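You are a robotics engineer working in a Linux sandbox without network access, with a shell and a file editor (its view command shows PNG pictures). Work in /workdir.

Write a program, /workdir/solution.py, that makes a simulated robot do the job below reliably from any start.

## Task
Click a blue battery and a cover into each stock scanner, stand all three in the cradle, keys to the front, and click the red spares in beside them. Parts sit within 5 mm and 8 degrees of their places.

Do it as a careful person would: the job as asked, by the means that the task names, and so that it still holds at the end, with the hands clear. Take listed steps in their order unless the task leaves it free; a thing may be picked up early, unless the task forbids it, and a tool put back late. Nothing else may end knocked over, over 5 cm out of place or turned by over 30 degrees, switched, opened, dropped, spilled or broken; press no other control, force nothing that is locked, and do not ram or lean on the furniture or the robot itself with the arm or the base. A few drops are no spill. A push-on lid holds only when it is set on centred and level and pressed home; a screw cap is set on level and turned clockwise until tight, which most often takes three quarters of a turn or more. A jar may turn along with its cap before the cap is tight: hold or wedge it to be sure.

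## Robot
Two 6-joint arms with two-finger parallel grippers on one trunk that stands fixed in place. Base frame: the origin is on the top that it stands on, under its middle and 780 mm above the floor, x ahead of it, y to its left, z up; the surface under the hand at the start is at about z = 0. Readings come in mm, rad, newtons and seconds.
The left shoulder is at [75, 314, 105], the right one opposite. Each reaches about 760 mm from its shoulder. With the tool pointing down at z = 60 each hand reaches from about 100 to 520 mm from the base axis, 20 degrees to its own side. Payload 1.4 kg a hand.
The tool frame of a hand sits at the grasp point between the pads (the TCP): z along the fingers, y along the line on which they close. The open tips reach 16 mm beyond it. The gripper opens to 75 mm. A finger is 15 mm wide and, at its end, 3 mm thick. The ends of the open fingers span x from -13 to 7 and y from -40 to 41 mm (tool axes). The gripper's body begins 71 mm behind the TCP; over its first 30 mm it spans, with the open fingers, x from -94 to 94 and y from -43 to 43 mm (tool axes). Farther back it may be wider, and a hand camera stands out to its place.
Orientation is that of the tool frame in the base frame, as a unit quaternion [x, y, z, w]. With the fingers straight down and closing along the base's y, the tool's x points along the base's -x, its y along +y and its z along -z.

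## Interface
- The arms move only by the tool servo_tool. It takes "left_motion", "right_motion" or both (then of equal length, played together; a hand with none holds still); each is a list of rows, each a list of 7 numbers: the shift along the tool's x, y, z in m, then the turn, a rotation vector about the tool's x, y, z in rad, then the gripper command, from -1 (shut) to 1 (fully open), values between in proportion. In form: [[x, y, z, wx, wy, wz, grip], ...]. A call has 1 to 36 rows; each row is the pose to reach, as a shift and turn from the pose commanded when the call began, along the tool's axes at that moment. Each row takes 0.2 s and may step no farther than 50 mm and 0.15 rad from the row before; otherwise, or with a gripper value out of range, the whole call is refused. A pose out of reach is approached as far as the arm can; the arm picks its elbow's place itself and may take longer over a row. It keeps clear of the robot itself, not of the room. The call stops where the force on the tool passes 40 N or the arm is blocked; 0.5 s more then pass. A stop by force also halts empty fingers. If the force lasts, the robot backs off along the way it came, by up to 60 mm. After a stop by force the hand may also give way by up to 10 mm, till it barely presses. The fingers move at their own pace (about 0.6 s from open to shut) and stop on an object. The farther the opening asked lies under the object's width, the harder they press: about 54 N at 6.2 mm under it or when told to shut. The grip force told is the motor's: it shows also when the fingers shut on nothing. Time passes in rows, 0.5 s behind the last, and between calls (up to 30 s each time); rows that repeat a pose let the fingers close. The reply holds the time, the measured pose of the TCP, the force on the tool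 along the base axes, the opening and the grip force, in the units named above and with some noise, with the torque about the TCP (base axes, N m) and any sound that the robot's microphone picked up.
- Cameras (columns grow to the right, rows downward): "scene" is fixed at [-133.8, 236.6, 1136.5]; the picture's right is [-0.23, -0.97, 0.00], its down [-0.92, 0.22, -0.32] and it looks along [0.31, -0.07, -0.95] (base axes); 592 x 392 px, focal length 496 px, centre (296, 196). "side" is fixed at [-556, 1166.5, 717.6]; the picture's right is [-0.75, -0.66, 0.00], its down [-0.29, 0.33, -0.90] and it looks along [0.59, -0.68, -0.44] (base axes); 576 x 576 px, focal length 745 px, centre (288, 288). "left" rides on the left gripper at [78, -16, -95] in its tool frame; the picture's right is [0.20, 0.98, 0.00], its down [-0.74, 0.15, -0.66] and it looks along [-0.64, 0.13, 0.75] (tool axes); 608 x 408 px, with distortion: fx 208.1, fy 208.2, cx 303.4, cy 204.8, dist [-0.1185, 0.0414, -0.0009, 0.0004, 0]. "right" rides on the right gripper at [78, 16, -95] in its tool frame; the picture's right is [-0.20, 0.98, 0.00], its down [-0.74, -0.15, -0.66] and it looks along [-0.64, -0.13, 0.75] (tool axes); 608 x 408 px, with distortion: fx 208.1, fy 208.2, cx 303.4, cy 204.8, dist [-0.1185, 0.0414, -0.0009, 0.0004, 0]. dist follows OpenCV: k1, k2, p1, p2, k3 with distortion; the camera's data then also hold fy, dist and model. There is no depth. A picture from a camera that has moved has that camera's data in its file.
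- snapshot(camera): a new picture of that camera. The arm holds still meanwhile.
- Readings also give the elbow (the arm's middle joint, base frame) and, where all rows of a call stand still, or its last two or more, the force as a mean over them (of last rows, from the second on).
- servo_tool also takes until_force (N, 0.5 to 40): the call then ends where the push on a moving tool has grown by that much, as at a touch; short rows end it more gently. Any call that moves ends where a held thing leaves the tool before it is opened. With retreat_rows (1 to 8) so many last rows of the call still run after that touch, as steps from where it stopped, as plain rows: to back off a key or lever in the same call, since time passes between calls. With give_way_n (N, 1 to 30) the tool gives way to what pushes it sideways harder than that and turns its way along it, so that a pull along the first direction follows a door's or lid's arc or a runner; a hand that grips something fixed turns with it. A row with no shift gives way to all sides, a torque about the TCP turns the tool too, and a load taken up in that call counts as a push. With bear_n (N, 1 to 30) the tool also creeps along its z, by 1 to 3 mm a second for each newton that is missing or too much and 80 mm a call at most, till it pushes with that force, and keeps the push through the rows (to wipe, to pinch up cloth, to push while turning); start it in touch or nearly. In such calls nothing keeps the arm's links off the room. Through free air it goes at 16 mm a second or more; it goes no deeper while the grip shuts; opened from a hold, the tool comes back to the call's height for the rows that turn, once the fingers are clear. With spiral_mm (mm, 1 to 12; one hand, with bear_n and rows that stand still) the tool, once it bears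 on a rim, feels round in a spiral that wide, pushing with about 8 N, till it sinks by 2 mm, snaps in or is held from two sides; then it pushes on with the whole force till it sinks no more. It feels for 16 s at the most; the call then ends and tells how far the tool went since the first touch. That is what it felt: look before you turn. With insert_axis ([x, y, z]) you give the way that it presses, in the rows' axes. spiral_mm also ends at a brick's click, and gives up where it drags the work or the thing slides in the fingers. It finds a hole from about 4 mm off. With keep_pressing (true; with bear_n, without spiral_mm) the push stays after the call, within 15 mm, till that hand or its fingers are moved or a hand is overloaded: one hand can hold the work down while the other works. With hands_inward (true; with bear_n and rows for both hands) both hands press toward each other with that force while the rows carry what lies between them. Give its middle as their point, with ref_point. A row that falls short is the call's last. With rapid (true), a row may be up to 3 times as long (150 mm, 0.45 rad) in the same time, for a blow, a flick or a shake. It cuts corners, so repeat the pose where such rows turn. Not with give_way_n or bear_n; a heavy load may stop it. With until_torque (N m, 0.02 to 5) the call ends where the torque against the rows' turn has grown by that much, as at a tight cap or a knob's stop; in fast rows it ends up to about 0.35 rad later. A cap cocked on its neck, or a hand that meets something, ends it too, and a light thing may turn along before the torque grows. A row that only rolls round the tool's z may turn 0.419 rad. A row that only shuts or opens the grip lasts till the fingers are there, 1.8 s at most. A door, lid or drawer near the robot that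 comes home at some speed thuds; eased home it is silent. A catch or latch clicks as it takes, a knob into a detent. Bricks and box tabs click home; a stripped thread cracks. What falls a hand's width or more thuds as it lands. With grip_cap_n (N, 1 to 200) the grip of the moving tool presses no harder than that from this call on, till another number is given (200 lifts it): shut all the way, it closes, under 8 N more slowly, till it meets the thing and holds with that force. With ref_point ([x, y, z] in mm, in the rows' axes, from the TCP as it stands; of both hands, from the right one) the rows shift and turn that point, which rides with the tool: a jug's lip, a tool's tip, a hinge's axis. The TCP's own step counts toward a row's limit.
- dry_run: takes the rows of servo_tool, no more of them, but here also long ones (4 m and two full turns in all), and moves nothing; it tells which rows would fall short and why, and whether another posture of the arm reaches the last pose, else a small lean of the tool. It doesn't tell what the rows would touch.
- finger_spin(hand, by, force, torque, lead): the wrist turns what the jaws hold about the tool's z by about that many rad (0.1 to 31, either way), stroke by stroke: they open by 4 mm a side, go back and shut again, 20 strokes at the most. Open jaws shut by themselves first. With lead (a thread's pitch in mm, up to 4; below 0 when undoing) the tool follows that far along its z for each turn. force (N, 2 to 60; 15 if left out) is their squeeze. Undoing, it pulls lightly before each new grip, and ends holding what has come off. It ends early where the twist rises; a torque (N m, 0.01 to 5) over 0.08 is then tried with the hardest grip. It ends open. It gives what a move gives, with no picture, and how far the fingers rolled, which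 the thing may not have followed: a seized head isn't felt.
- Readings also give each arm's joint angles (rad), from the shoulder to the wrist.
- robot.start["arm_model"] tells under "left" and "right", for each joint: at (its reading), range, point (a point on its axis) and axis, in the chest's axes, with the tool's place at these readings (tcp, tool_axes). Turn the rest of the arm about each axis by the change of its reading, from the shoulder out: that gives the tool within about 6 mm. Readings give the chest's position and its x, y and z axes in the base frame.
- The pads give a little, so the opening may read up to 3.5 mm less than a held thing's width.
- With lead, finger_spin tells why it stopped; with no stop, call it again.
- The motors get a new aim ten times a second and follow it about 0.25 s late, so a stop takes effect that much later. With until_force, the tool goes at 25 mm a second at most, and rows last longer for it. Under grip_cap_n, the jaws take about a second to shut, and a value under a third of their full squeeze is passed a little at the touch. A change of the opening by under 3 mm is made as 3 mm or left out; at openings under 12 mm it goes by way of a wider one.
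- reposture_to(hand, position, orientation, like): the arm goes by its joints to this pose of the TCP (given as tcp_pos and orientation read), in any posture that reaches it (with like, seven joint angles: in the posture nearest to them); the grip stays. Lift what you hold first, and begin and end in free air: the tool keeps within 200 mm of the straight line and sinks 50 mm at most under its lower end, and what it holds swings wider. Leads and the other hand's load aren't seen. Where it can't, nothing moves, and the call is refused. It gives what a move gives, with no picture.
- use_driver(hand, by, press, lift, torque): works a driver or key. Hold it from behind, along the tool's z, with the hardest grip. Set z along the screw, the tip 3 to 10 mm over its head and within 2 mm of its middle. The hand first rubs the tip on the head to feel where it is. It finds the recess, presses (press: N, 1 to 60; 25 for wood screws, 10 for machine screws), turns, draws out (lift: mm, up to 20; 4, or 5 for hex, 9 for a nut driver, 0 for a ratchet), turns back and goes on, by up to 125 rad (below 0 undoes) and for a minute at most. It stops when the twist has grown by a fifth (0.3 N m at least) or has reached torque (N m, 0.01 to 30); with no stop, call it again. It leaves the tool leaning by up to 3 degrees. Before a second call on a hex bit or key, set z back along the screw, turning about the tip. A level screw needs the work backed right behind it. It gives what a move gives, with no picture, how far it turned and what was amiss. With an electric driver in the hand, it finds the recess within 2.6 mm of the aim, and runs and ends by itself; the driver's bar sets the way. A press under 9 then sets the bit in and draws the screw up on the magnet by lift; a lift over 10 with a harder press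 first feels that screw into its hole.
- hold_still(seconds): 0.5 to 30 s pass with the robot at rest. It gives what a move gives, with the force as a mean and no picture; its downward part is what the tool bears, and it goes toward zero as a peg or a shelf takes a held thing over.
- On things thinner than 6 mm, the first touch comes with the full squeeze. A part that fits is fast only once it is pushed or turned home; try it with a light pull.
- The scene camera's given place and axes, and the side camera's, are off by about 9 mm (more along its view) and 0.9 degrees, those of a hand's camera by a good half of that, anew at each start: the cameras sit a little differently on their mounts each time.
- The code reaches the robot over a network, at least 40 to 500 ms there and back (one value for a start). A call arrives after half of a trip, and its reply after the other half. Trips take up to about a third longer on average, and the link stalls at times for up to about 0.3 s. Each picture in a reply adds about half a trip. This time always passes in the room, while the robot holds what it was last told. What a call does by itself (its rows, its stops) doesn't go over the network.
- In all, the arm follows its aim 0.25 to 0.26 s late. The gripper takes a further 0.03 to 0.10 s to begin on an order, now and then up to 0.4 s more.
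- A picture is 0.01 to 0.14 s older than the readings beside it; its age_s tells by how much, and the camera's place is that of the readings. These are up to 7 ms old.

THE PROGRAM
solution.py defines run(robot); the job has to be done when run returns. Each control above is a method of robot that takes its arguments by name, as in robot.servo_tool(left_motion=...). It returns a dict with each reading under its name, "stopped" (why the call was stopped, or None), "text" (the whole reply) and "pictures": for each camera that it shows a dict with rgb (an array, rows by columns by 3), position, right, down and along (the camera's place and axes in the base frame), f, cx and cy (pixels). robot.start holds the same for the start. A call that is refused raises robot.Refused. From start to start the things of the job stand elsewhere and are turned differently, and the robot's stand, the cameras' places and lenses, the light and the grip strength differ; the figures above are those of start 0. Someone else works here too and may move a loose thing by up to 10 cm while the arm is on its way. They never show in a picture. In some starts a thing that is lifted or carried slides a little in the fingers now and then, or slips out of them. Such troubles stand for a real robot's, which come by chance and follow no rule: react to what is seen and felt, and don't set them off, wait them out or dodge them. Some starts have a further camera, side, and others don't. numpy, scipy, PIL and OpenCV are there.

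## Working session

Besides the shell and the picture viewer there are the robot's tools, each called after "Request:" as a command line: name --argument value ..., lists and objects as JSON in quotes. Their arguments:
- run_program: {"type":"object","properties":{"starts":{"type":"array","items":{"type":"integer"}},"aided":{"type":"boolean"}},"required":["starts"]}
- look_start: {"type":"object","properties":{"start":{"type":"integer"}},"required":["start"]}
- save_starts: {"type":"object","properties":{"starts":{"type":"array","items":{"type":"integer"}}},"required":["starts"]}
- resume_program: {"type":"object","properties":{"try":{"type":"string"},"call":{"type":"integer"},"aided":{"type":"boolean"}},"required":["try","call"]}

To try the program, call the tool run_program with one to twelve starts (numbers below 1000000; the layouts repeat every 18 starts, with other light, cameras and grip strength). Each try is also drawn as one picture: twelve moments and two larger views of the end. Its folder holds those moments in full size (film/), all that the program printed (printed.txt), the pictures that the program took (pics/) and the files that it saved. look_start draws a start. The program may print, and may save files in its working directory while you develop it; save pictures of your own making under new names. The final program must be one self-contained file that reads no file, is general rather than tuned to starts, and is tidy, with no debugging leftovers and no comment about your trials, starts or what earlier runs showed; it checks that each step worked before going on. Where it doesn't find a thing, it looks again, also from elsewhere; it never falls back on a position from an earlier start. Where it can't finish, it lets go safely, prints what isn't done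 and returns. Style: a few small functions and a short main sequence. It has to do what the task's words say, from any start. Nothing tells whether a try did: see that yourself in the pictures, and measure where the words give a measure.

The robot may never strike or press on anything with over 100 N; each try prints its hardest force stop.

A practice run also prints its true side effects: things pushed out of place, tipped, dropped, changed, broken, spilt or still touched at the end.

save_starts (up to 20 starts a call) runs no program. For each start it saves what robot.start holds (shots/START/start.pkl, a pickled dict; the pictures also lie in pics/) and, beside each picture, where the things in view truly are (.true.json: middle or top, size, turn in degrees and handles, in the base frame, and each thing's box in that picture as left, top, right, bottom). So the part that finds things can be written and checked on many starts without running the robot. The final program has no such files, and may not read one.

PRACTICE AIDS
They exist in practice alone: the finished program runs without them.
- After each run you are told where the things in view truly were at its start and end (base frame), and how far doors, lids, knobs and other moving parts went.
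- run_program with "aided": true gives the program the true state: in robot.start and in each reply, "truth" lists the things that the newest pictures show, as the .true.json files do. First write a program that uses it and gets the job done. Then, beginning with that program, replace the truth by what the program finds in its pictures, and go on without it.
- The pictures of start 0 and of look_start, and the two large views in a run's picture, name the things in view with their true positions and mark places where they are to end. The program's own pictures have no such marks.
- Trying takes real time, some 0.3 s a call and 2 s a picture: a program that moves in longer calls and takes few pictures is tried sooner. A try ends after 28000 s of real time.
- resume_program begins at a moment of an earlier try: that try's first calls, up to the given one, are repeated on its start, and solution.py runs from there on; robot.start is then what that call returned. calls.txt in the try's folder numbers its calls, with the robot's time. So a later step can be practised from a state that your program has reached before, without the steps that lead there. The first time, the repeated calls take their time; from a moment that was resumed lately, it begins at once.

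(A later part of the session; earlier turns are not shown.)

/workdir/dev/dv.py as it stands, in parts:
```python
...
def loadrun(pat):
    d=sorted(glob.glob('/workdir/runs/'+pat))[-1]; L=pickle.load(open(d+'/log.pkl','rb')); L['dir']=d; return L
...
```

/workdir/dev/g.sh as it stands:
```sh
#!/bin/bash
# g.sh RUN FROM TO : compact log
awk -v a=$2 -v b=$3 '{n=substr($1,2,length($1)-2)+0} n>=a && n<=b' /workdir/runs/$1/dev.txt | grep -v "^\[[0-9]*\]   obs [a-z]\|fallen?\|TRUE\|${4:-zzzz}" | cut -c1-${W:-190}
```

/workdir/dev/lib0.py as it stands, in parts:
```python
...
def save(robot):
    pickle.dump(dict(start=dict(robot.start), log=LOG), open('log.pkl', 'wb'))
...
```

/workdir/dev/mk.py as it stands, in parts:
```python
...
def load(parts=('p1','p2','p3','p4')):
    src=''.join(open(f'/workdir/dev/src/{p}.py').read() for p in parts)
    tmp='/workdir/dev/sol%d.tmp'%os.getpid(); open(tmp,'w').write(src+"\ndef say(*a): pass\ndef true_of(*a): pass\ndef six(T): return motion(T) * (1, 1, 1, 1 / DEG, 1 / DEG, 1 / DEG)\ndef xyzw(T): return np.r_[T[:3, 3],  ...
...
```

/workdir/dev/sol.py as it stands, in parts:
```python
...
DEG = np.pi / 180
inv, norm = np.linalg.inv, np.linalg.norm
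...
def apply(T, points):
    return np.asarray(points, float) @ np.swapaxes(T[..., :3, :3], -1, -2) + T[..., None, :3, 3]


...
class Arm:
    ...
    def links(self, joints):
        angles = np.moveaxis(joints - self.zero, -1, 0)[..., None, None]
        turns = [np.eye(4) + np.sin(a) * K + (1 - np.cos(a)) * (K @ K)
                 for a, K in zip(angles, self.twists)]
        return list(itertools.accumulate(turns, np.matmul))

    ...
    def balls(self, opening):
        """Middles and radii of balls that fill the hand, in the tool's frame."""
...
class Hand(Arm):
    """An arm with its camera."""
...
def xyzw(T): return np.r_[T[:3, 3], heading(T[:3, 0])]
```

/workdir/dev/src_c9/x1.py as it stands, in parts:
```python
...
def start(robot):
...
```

View /tmp/a.png

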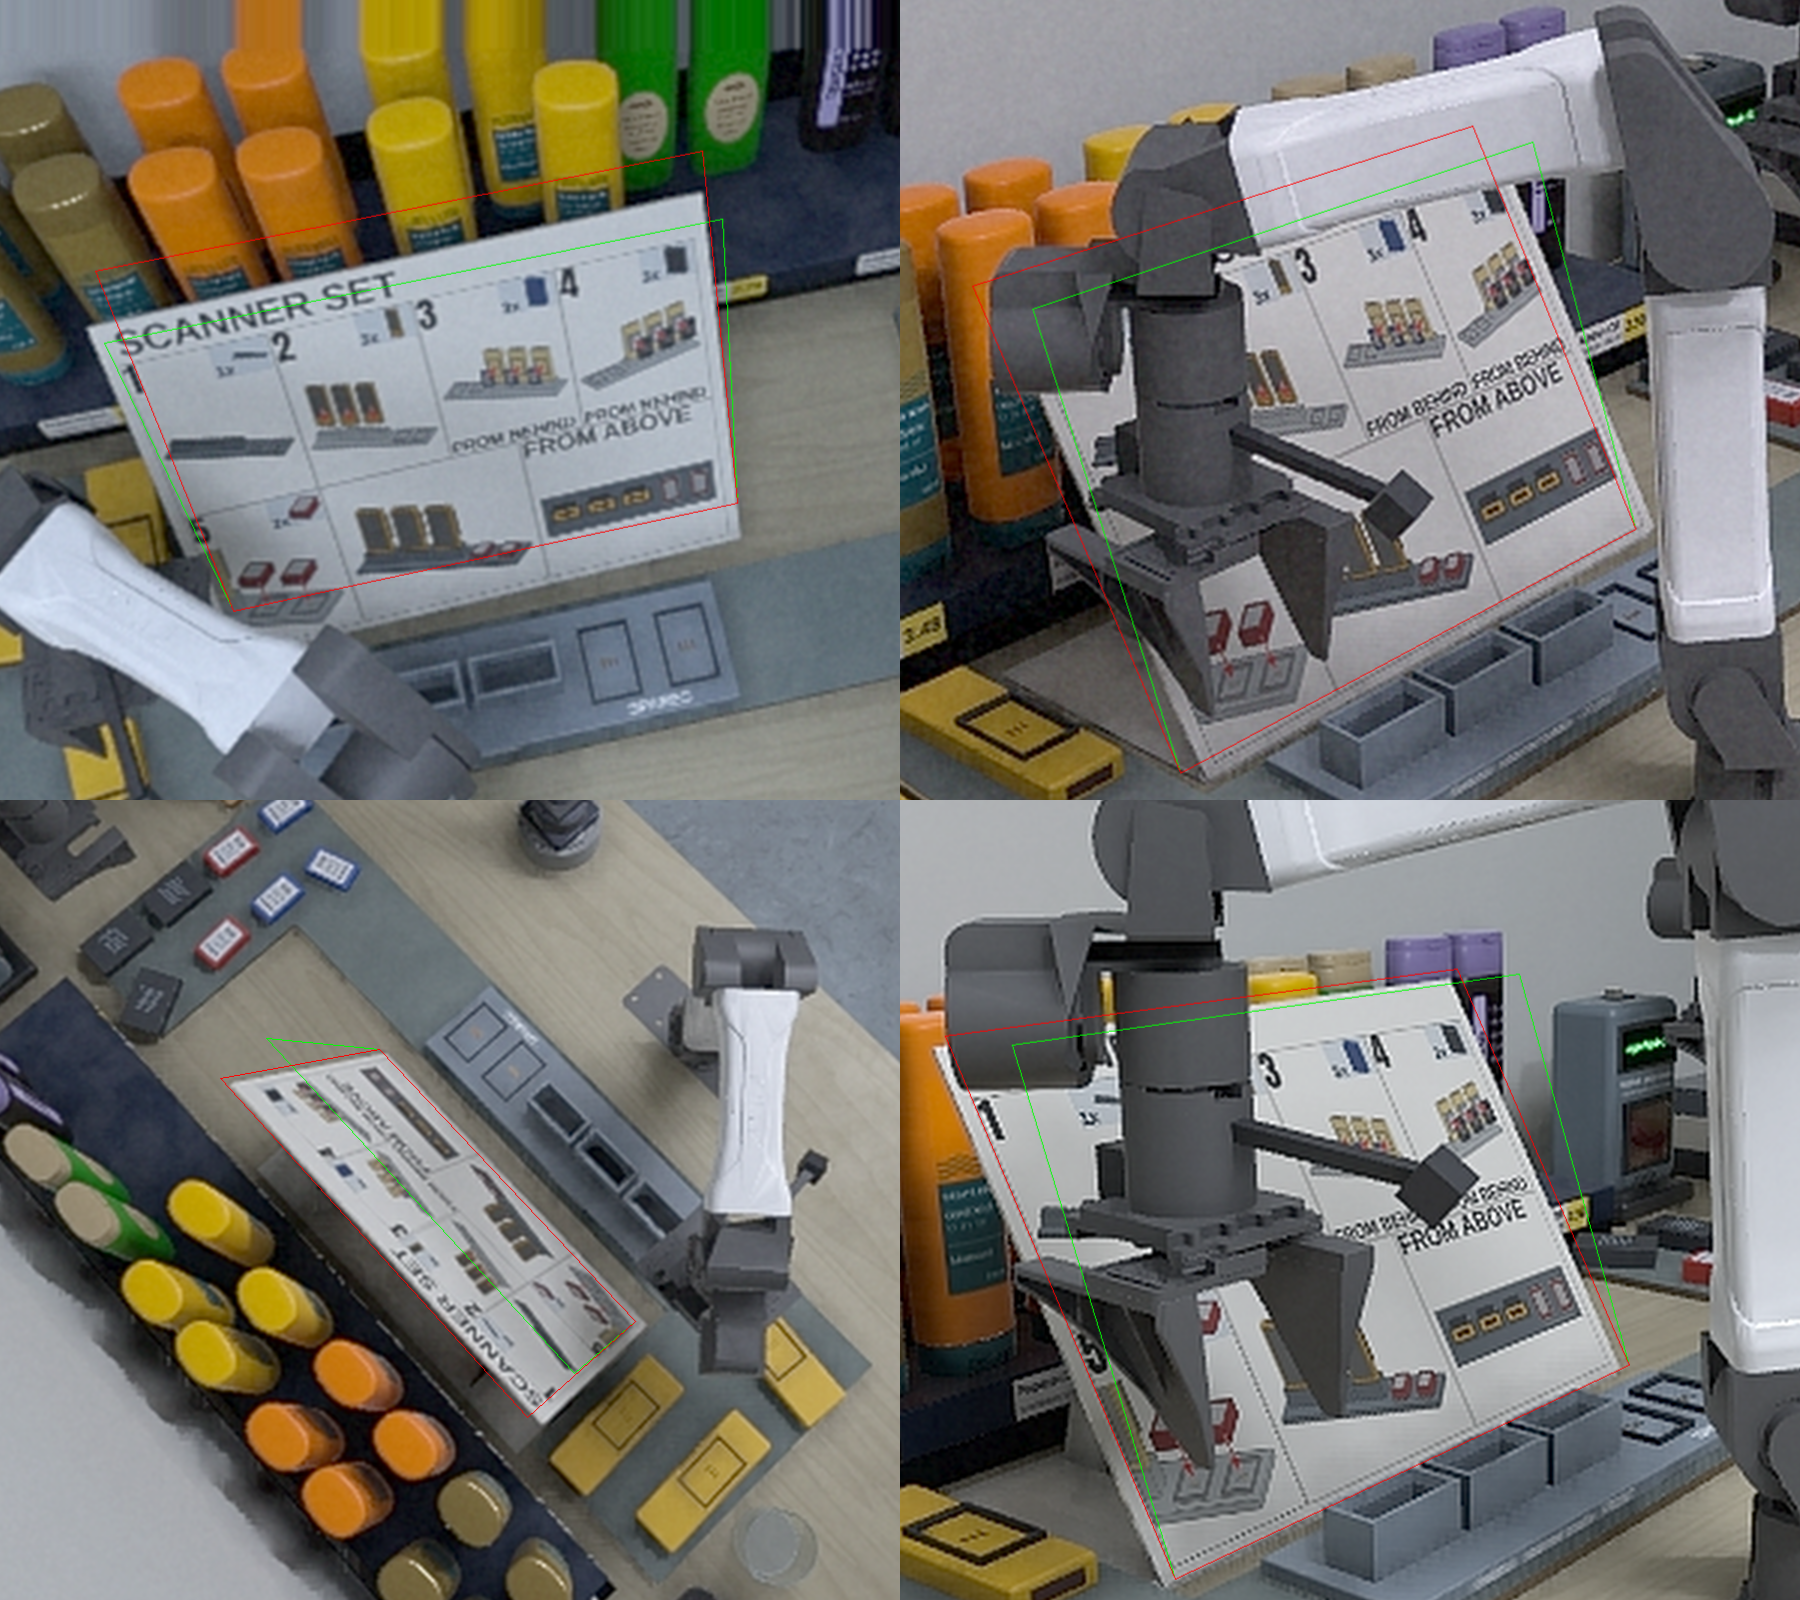

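```bash
cd /workdir/dev; export PYTHONPATH=.:$PYTHONPATH; cat > t75.py <<'E'
from dv import *
import sys
ims=[]
for a in sys.argv[1:]:
    st,cam,side=a.split(':')
    S=pickle.load(open(f'/workdir/shots/{st}/start.pkl','rb')); c=S['pictures'][cam]; im=c['rgb']
    h=Hand(types.SimpleNamespace(start=S),side,dict(S)); q=h.joints; T=h.tool
    R=np.array([c['right'],c['down'],c['along']]); d=(T[:3,3]-c['position'])@R[2]; s=1.7*d/c['f']
    def pr(p):
        q=(np.array(p,float)-np.array(c['position']))@R.T; return (q[:,:2]/q[:,2:]*c['f']+(c['cx'],c['cy'])+.5)*s-.5, c['f']/q[:,2]*s
    big=cv2.resize((255*(im/255.)**.55).astype(np.uint8),None,fx=s,fy=s,interpolation=cv2.INTER_LANCZOS4)
    B=h.balls(75); u,k=pr(apply(T,B[:,:3]))
    for p,kk,r in zip(u,k,B[:,3]): cv2.circle(big,tuple(p.astype(int)),int(kk*r),(0,255,0),1)
    L=h.links(q); u2,k2=pr(np.vstack([apply(L[2],np.linspace(h.pivots[2],h.pivots[3],5)),apply(L[3],h.pivots[4:5])]))
    for p,kk,r in zip(u2,k2,(40,30,30,30,45,50)): cv2.circle(big,tuple(p.astype(int)),int(kk*r),(255,0,0),1)
    m=pr(apply(T,[(-30,0,-130)]))[0][0]
    ims.append(cv2.getRectSubPix(big,(600,700),(float(m[0]),float(m[1]))))
    print(a,q.round(2),(c['position']-T[:3,3]).round(), apply(inv(h.home),h.pivots).round().tolist(), (h.axes@h.home[:3,:3]).round(2)[3:].tolist())
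while len(ims)%3: ims.append(ims[0]*0)
Image.fromarray(np.vstack([np.hstack(ims[k:k+3]) for k in range(0,len(ims),3)])).save('/tmp/a.png')
E
for s in $(seq 0 17); do [ -f ../shots/$s/pics/000_side.json ] && python3 -c "
import json;c=json.load(open('../shots/$s/pics/000_side.json'));c=c.get('camera',c);print($s,[round(x) for x in c['position']],round(c['f']))"; done
```

```text
0 [-556, 1166, 718] 745
1 [-312, -1066, 418] 735
2 [-275, 990, 387] 555
3 [-223, 996, 547] 581
4 [-315, -1027, 458] 747
5 [-309, -1025, 504] 743
6 [-176, 1014, 564] 602
7 [-181, 1041, 485] 598
8 [-410, 922, 443] 533
9 [-633, -1193, 854] 791
10 [-200, 1043, 511] 597
11 [-15, 1085, 555] 643
12 [-384, -891, 695] 791
13 [-397, -962, 515] 743
14 [-310, -1030, 404] 784
15 [-283, 983, 516] 567
16 [-228, 1052, 399] 589
17 [-14, -761, 461] 612
```

```bash
cd /workdir/dev; export PYTHONPATH=.:$PYTHONPATH; python3 t75.py 2:side:left 11:side:left 16:side:left 17:side:right 14:side:right 8:side:left
```

```text
2:side:left [-0.77  0.08  1.72  1.34  1.57 -0.76] [-503.  486.  255.] [[168.0, -204.0, 66.0], [153.0, -190.0, 25.0], [138.0, -174.0, -238.0], [-44.0, 0.0, -240.0], [-72.0, 27.0, -166.0], [-44.0, 0.0, -131.0]] [[0.69, 0.72, 0.0], [-0.72, 0.69, 0.0], [0.0, 0.0, -1.0]]
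11:side:left [-0.77  0.08  1.66  1.4   1.58 -0.77] [-240.  580.  407.] [[165.0, -205.0, 82.0], [151.0, -191.0, 42.0], [137.0, -174.0, -222.0], [-44.0, 0.0, -240.0], [-72.0, 27.0, -166.0], [-44.0, -0.0, -131.0]] [[0.69, 0.72, 0.01], [-0.72, 0.69, 0.0], [0.0, 0.0, -1.0]]
16:side:left [-0.76  0.08  1.69  1.37  1.58 -0.75] [-456.  549.  260.] [[169.0, -203.0, 73.0], [155.0, -189.0, 32.0], [140.0, -172.0, -231.0], [-43.0, 0.0, -240.0], [-73.0, 27.0, -166.0], [-44.0, -0.0, -131.0]] [[0.68, 0.73, 0.01], [-0.73, 0.68, -0.0], [-0.0, -0.0, -1.0]]
17:side:right [0.   0.44 1.27 1.43 1.57 0.  ] [-413. -463.  331.] [[340.0, -3.0, 64.0], [320.0, -2.0, 23.0], [207.0, -1.0, -216.0], [-44.0, 0.0, -240.0], [-84.0, 0.0, -166.0], [-44.0, -0.0, -131.0]] [[0.0, 1.0, 0.0], [1.0, -0.0, -0.0], [0.0, 0.0, 1.0]]
14:side:right [0.   0.44 1.27 1.44 1.57 0.01] [-707. -733.  273.] [[337.0, -5.0, 69.0], [317.0, -5.0, 28.0], [207.0, -3.0, -212.0], [-44.0, 0.0, -240.0], [-83.0, 1.0, -166.0], [-44.0, 0.0, -131.0]] [[0.01, 1.0, 0.0], [1.0, -0.01, -0.0], [0.0, -0.0, 1.0]]
8:side:left [-0.76  0.08  1.7   1.36  1.58 -0.75] [-638.  420.  307.] [[170.0, -203.0, 70.0], [155.0, -189.0, 29.0], [140.0, -172.0, -234.0], [-44.0, 0.0, -240.0], [-73.0, 27.0, -166.0], [-44.0, -0.0, -131.0]] [[0.68, 0.73, 0.01], [-0.73, 0.68, -0.0], [0.0, -0.0, -1.0]]
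```

View /tmp/a.png

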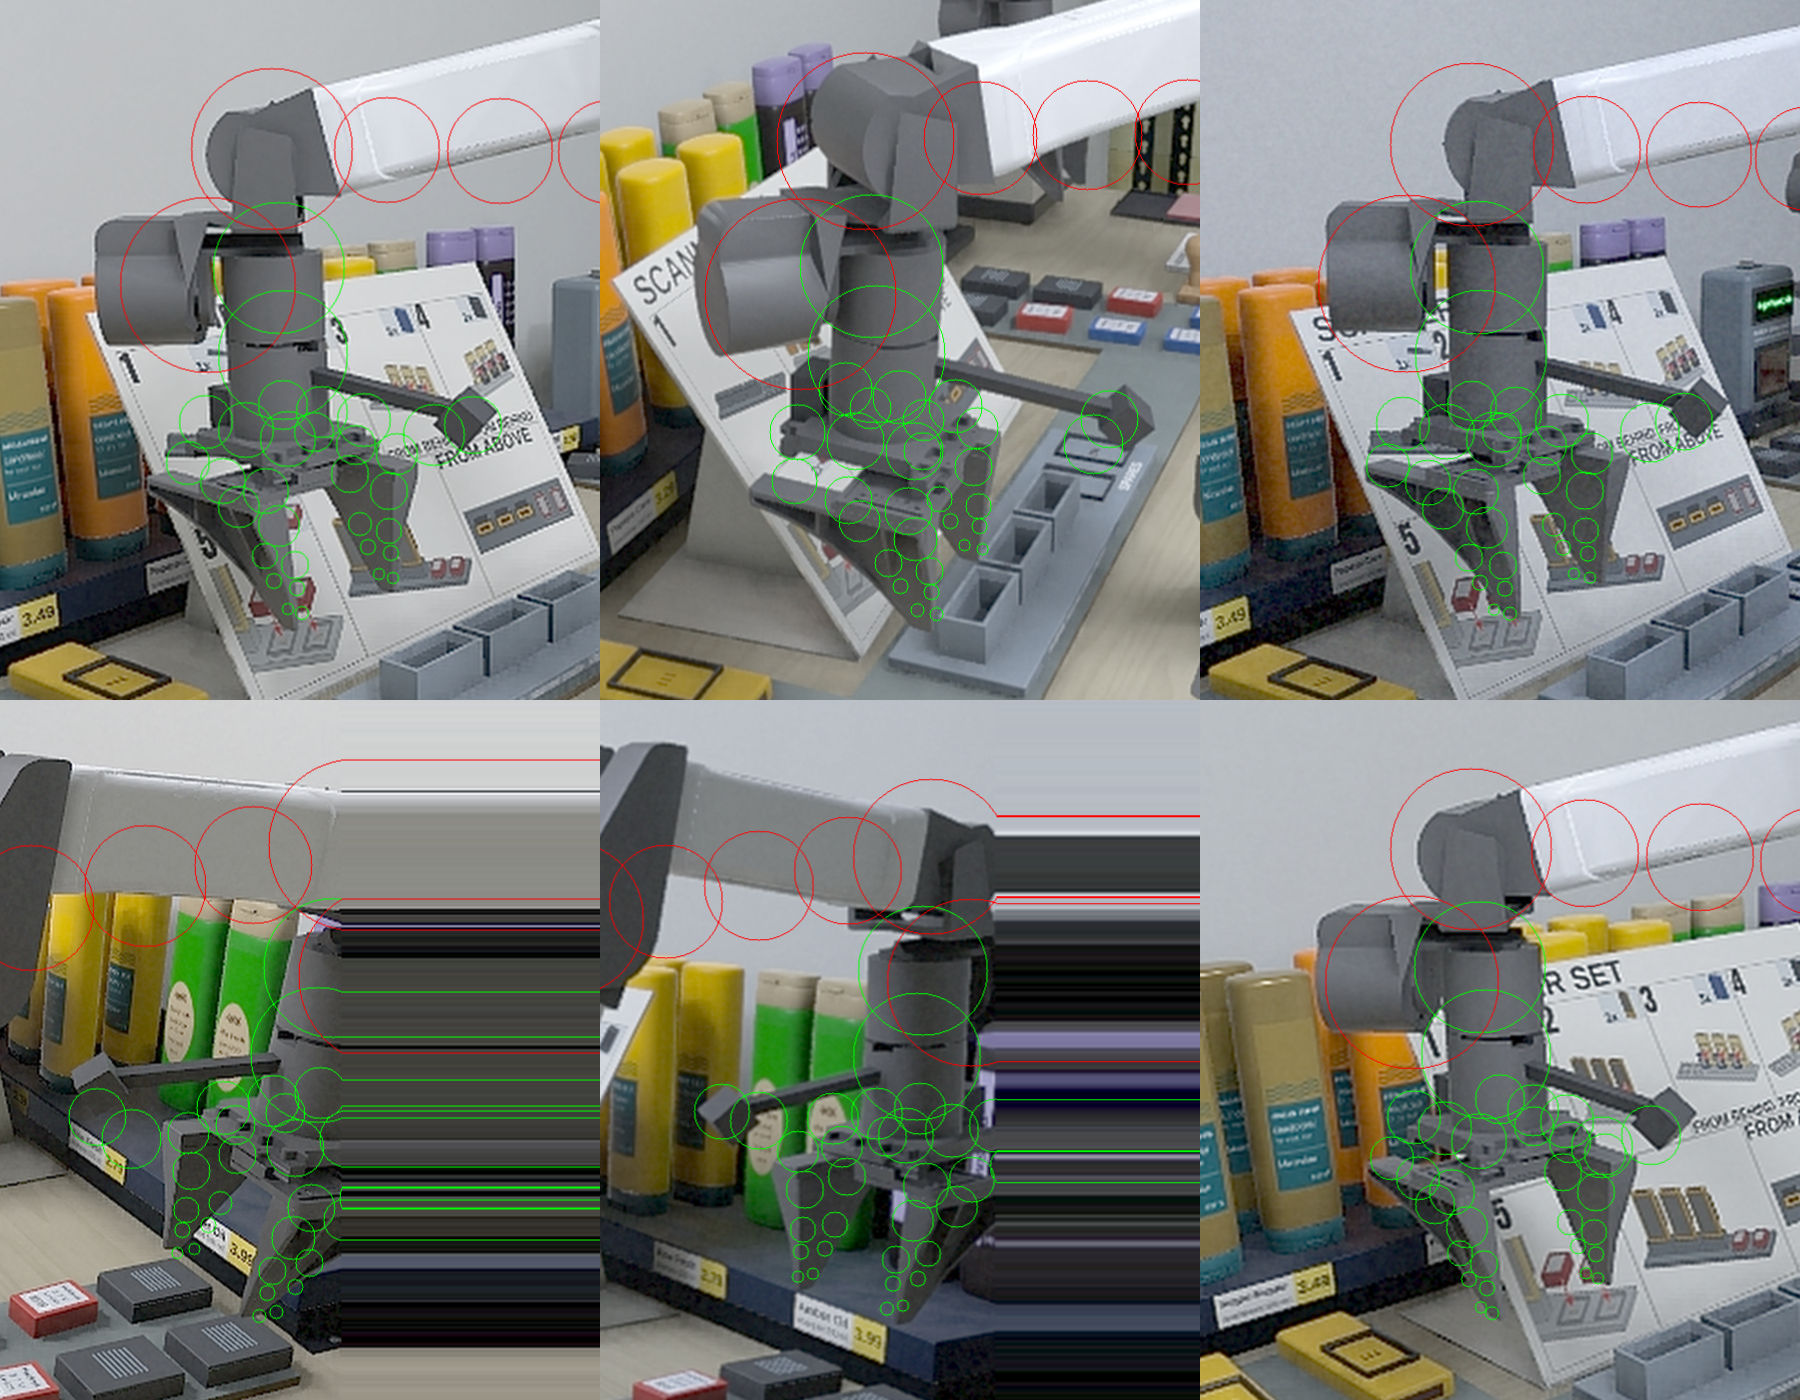

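```bash
cd /workdir/dev; export PYTHONPATH=.:$PYTHONPATH; cat > t76.py <<'E'
from dv import *
import sol
for d in sorted(glob.glob('/workdir/runs/02[78]_*')):
    L=loadrun(d.split('/')[-1]); ns=sorted(L['states']); out=[]
    st=L['states'][ns[len(ns)//2]]; f=st['bench']['frame']
    if f is None: continue
    cr=[p for p in st['parts'] if p['kind']==('KIND','CRADLE')][0]
    end=[p for p in L['states'][ns[-1]]['parts'] if p['kind']==('KIND','CRADLE')][0]
    print(d[-11:],'frame',sol.xyzw(f).round(1),'mid',sol.xyzw(cr['pose']).round(1),'end',sol.xyzw(end['pose']).round(1),'offs R',(st['hands'][1]['errors'][0]/DEG).round(1))
E
python3 t76.py; W=200 ./g.sh 028_start47 0 40 | grep -i "cradle\|MAP"
```

```text
027_start30 frame [243.2 273.1   7.3   0.8] mid [243.5 274.4   7.1   0.6] end [243.4 276.5   8.    0.5] offs R [ 0.9 -0.4  0.4 -1.4  0.8  0.2]
027_start31 frame [235.1 268.6   6.6   0.2] mid [234.2 269.3   7.6   0.3] end [234.5 270.5   6.9   0.5] offs R [ 0.3 -1.3  2.1  1.4  2.3  1.8]
027_start32 frame [257.  270.6   8.5  -0.6] mid [258.3 268.7   7.4  -0.7] end [258.7 269.8   6.9  -0.4] offs R [-0.3 -0.7  0.6 -2.8  0.2 -4. ]
027_start33 frame [246.8 273.4   7.6   0.3] mid [249.6 273.8   6.3  -0. ] end [249.4 273.9   5.3  -0.1] offs R [-0.7 -0.4  0.3 -0.8 -1.3  2.1]
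027_start34 frame [250.6 272.3   9.5   0.9] mid [252.8 273.1   8.8   1.1] end [252.8 275.2   9.    1. ] offs R [ 0.3 -0.7  0.6 -3.9 -0.1 -0.8]
027_start35 frame [246.9 270.9   6.3  -0.8] mid [244.4 269.2   5.8  -0.9] end [245.  272.8   8.3  -1.7] offs R [-1.7 -0.2  1.3  2.5 -0.3  2.2]
027_start36 frame [249.3 271.9   7.6   0.1] mid [250.7 271.9   7.   -0.3] end [249.  275.8   7.5   0.1] offs R [ 0.1 -0.5  0.4 -1.2  1.2  0.5]
027_start37 frame [243.7 220.5   8.   -0.3] mid [244.6 221.7   7.6  -0.1] end [244.7 221.    7.4   0.3] offs R [-0.3  0.5  0.3 -0.1  0.5 -1.2]
027_start38 frame [240.  269.6   8.1   0. ] mid [242.2 268.2   8.6  -0.4] end [241.5 275.1   9.2  -0.1] offs R [-0.9 -0.6  0.9  0.6 -1.7 -1.2]
027_start39 frame [237.  270.4   7.1   0.3] mid [235.7 273.6   7.9   0.6] end [236.4 276.5   9.9   0.4] offs R [ 1.  -0.6  1.6  0.   2.6  3.6]
027_start40 frame [238.3 273.3   7.4   1.4] mid [234.3 275.8   9.1   1.4] end [231.5 276.7  10.6   2. ] offs R [ 2.7 -1.   0.9 -1.8  3.6 -0.9]
027_start41 frame [246.8 272.6   5.2   0.2] mid [249.1 268.8   5.   -0.6] end [250.9 267.8   7.6  -0.8] offs R [ 0.2  0.2  0.1 -0.   2.2 -1.7]
028_start42 frame [254.1 268.3   8.5  -1.4] mid [258.2 265.1   6.5  -1.8] end [260.3 269.5   9.   -2.3] offs R [-2.1 -0.5  0.9  1.2  0.9  3.6]
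028_start43 frame [257.9 270.3   8.4   0.4] mid [259.1 271.3   7.4   0.5] end [259.  276.4   9.4   0.7] offs R [ 1.1 -0.8  0.8 -5.4  1.7 -1.4]
028_start44 frame [251.2 271.3   8.2   1.5] mid [251.1 273.6   8.1   1.3] end [251.2 277.6   9.4   1. ] offs R [ 1.6 -0.7  0.4 -4.1  1.  -0.4]
028_start45 frame [252.6 268.8   8.7   0.4] mid [252.4 270.7   7.5   0.4] end [253.2 273.5  10.2   0.5] offs R [ 0.6 -0.9  0.9 -3.3  0.4 -0.7]
028_start46 frame [238.1 271.7   7.9   1. ] mid [238.4 273.9   7.5   0.7] end [239.  275.6  10.5   0.1] offs R [ 0.1 -0.8  1.4 -0.8 -0.7  0.1]
028_start47 frame [256.  269.    7.4  -0. ] mid [257.2 263.8   5.5  -1.5] end [257.6 263.2   5.6  -1.7] offs R [-3.  -0.4  1.7  3.1  0.1  0.2]
028_start48 frame [242.9 273.4   7.1   1. ] mid [244.1 274.6   7.1   0.8] end [243.  276.5   9.1   0.6] offs R [ 0.8 -0.1  0.2 -1.4  0.5 -0.8]
028_start49 frame [235.6 268.9   7.1   0.3] mid [233.5 270.4   6.5   0.3] end [235.4 272.8   9.4   0.2] offs R [ 0.2 -1.   1.9  1.1  1.7  1.9]
028_start50 frame [258.3 270.1   8.3  -1.2] mid [258.4 270.1   7.9  -0.7] end [257.1 271.6   9.3  -0.7] offs R [-0.  -0.8  0.9 -3.7  0.5 -4. ]
028_start51 frame [247.3 272.9   8.7   0.3] mid [250.7 271.4   8.1  -0.4] end [251.3 274.7   9.8  -0.7] offs R [-0.9 -1.   1.2 -0.7 -0.9  2.7]
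028_start52 frame [249.  273.1  10.    1.3] mid [253.1 272.9   8.7   1. ] end [253.5 276.5   8.6   0.9] offs R [ 0.5 -0.8  0.7 -4.1  0.2 -0.5]
028_start53 frame [246.5 271.3   6.8  -0.7] mid [245.4 268.9   6.9  -1.4] end [244.6 271.7   8.4  -2. ] offs R [-1.6 -0.3  1.5  2.7 -0.1  2.8]
[6]  note cradle 0.94 [248.  266.9   5.2  -0.4]
[11] MAP empty scanner [393.9 636.5   8.2   5.6] 0.86
[11] MAP empty scanner [221.4 593.9   9.  161.4] 0.79
[11] MAP empty scanner [442.7 521.6   3.4   1.9] 0.88
[11] MAP cradle [256.  269.    7.4  -0. ] 0.94
[11] MAP blue battery [ 210.3 -155.7    5.5 -176.7] 1.00
[11] MAP blue battery [ 292.  -155.2    5.9    2.1] 1.00
[11] MAP blue battery [ 197.8 -223.3    3.8    1.4] 1.00
[11] MAP red spare [ 371.2 -155.4    9.4    5.4] 1.00
[11] MAP red spare [ 294.3 -235.     5.1  177.9] 0.98
[11] MAP cover [ 453.  -156.5    4.6 -179.2] 0.74
[11] MAP cover [ 373.4 -239.4    6.3    0.2] 0.70
[11] MAP cover [ 463.  -240.2    5.4    2.4] 0.69
```

```bash
cd /workdir/dev
cat t47.py; cat t49.py; cat ed.py
```

```text
# the whole job with stubs: planning only
from t44 import *
def stub(b,log):
    t=time.time()
    def take(bench,hand,part,grasp,opening):
        r=room_at(hand,bench.obstacles(part),part.kind,part.pose,grasp,opening)
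        hand.load=part; hand.as_gripped=part.in_hand=inv(grasp); part.astray=False
        log.append('%s%s %s x%d y%d t%d r%.0f'%(hand.side[0],part.kind.name[0]+part.kind.name[-1],part.pose[:2,3].astype(int).tolist(),grasp[0,3],round(heading(-grasp[:3,0])),round(np.arccos(-grasp[2,2])/DEG),r)); return True
    def put(bench,hand,places):
        part,place=hand.load,roomiest(bench,hand,places)
        if place is None: return False
        log.append('put%s up%s'%(xyzw(place).astype(int).tolist(),place[2,:3].round(1).tolist()) if place[2,2]<.9 or abs(xyzw(place)[3]+90)>9 else 'put'); hand.load=None; part.in_hand=None
        half=np.ptp(part.kind.hull,axis=0); u=place[2,:3]/half; k=np.abs(u).argmax(); up=np.eye(3)[k]*np.sign(u[k])
        R=pose(turn=Rotation.align_vectors([Z],[place[:3,:3]@up])[0].as_rotvec())@place; R[:3,3]=0
        pts=apply(R,part.kind.hull); R[:3,3]=part.kind.middle(place)*(1,1,0)+6*Z-pts.min(0)-np.ptp(pts,axis=0)*(.5,.5,0)
        part.pose=place if place[2,2]>.9 else R; return True
    def approach(bench,hand,part,*a): part.pose=pose(last[0][3])@part.pose; log.append('%s %s %s'%(hand.side[0],last[0][2],last[0][3].round())); return False
    def click_in(bench,hand,host,seat):
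        part=hand.load; hosts=[host] if host.kind is CRADLE else bench.all(host.kind)
        log.append('seat'+str([round(max(room_at(hand,bench.obstacles(),part.kind,g,inv(part.in_hand),hand.span+11) for g in part.kind.alike(h.pose@seat))) for h in hosts]))
        if roomiest(bench,hand,part.kind.alike(host.pose@seat)) is None: return False
        hand.load=None; part.share=0; return True
    def hand_over(bench,scanner):
        sol.pick(bench,bench.right,scanner,[bench.frame@HAND_OVER],(15,30)); bench.right.load=None; bench.left.load=scanner
    def let_go(bench,hand): hand.load=None
    sol.take,sol.put,sol.approach,sol.click_in,sol.hand_over,sol.let_go=take,put,approach,click_in,hand_over,let_go
    sol.lower=lambda *a:0
    sol.say=lambda *a:last.__setitem__(0,a)
    sol.print=lambda *a:0
    for h in b.hands: h.grip=lambda *a:0; h.view=lambda:types.SimpleNamespace(find=lambda *a:Sight(1,np.eye(4),0,0))
STEPS=([(sol.lay_out,k) for k in (3,2,1)]+[(sol.fit,BATTERY,EMPTY,LOADED)]*3+[(sol.fit,COVER,LOADED,CLOSED)]*3+[(sol.stand,p) for p in POCKETS]+[(sol.add_spare,)]*2)
if __name__=='__main__':
  for d in sorted(glob.glob('/workdir/runs/'+sys.argv[1])):
    pat=d.split('/')[-1]; b=rebuilt(pat,first(pat,'STEP lay_out')); log=[]; stub(b,log); t=time.time()
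    for s in STEPS:
        try: s[0](b,*s[1:])
        except Trouble as e: log.append('TROUBLE %s'%e); break
    print(pat,'%.0fs'%(time.time()-t),'; '.join(x for x in log if x!='put' and not (' t0 r5' in x and ' x0 ' in x) and not re.fullmatch(r'seat\[[5, ]*\]',x)) if (re:=__import__('re')) else '')
# planning after drops in random rests
from t47 import *
import re
rng=np.random.default_rng(int(sys.argv[1])); pat='024_start0'
CASES={'E':(0,EMPTY,(130,-40),(330,560)),'B':(3,BATTERY,(120,-240),(320,40)),'C':(6,COVER,(130,-240),(450,40)),'K':(9,CLOSED,(110,-100),(300,420)),'S':(12,SPARE,(150,-240),(380,150))}
for key in sys.argv[2]:
  k,kind,lo,hi=CASES[key]
  for r in map(int,sys.argv[3]):
    b=rebuilt(pat,first(pat,'STEP lay_out')); log=[]; stub(b,log)
    for s in STEPS[:k]: s[0](b,*s[1:])
    part=min(b.all(kind),key=lambda p:p.pose[0,3])
    for _ in range(999):
        R=flat(0*Z,rng.uniform(-180,180))@RESTS[r]; pts=apply(R,kind.hull)
        R[:3,3]=np.r_[rng.uniform(lo,hi),6]-pts.min(0)-np.ptp(pts,axis=0)*(.5,.5,0)
        if space(b,part,R)>1: break
    part.pose=R; part.astray=True; log.clear(); t=time.time()
    for _ in range(2):
        try: STEPS[k][0](b,*STEPS[k][1:]); break
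        except Trouble as e: log.append('TROUBLE %s'%e); break
    print(key,r,kind.middle(R).round(),round(heading(R[:3,0])),'%.0fs'%(time.time()-t),'; '.join(log),flush=True)
def sub(path, old, new, count=1):
    s=open(path).read()
    assert s.count(old)>=1, (path, old)
    open(path,'w').write(s.replace(old,new,count))
p1,p2,p3,p4,tail=['/workdir/dev/src/%s.py'%k for k in ('p1','p2','p3','p4','tail')]
```

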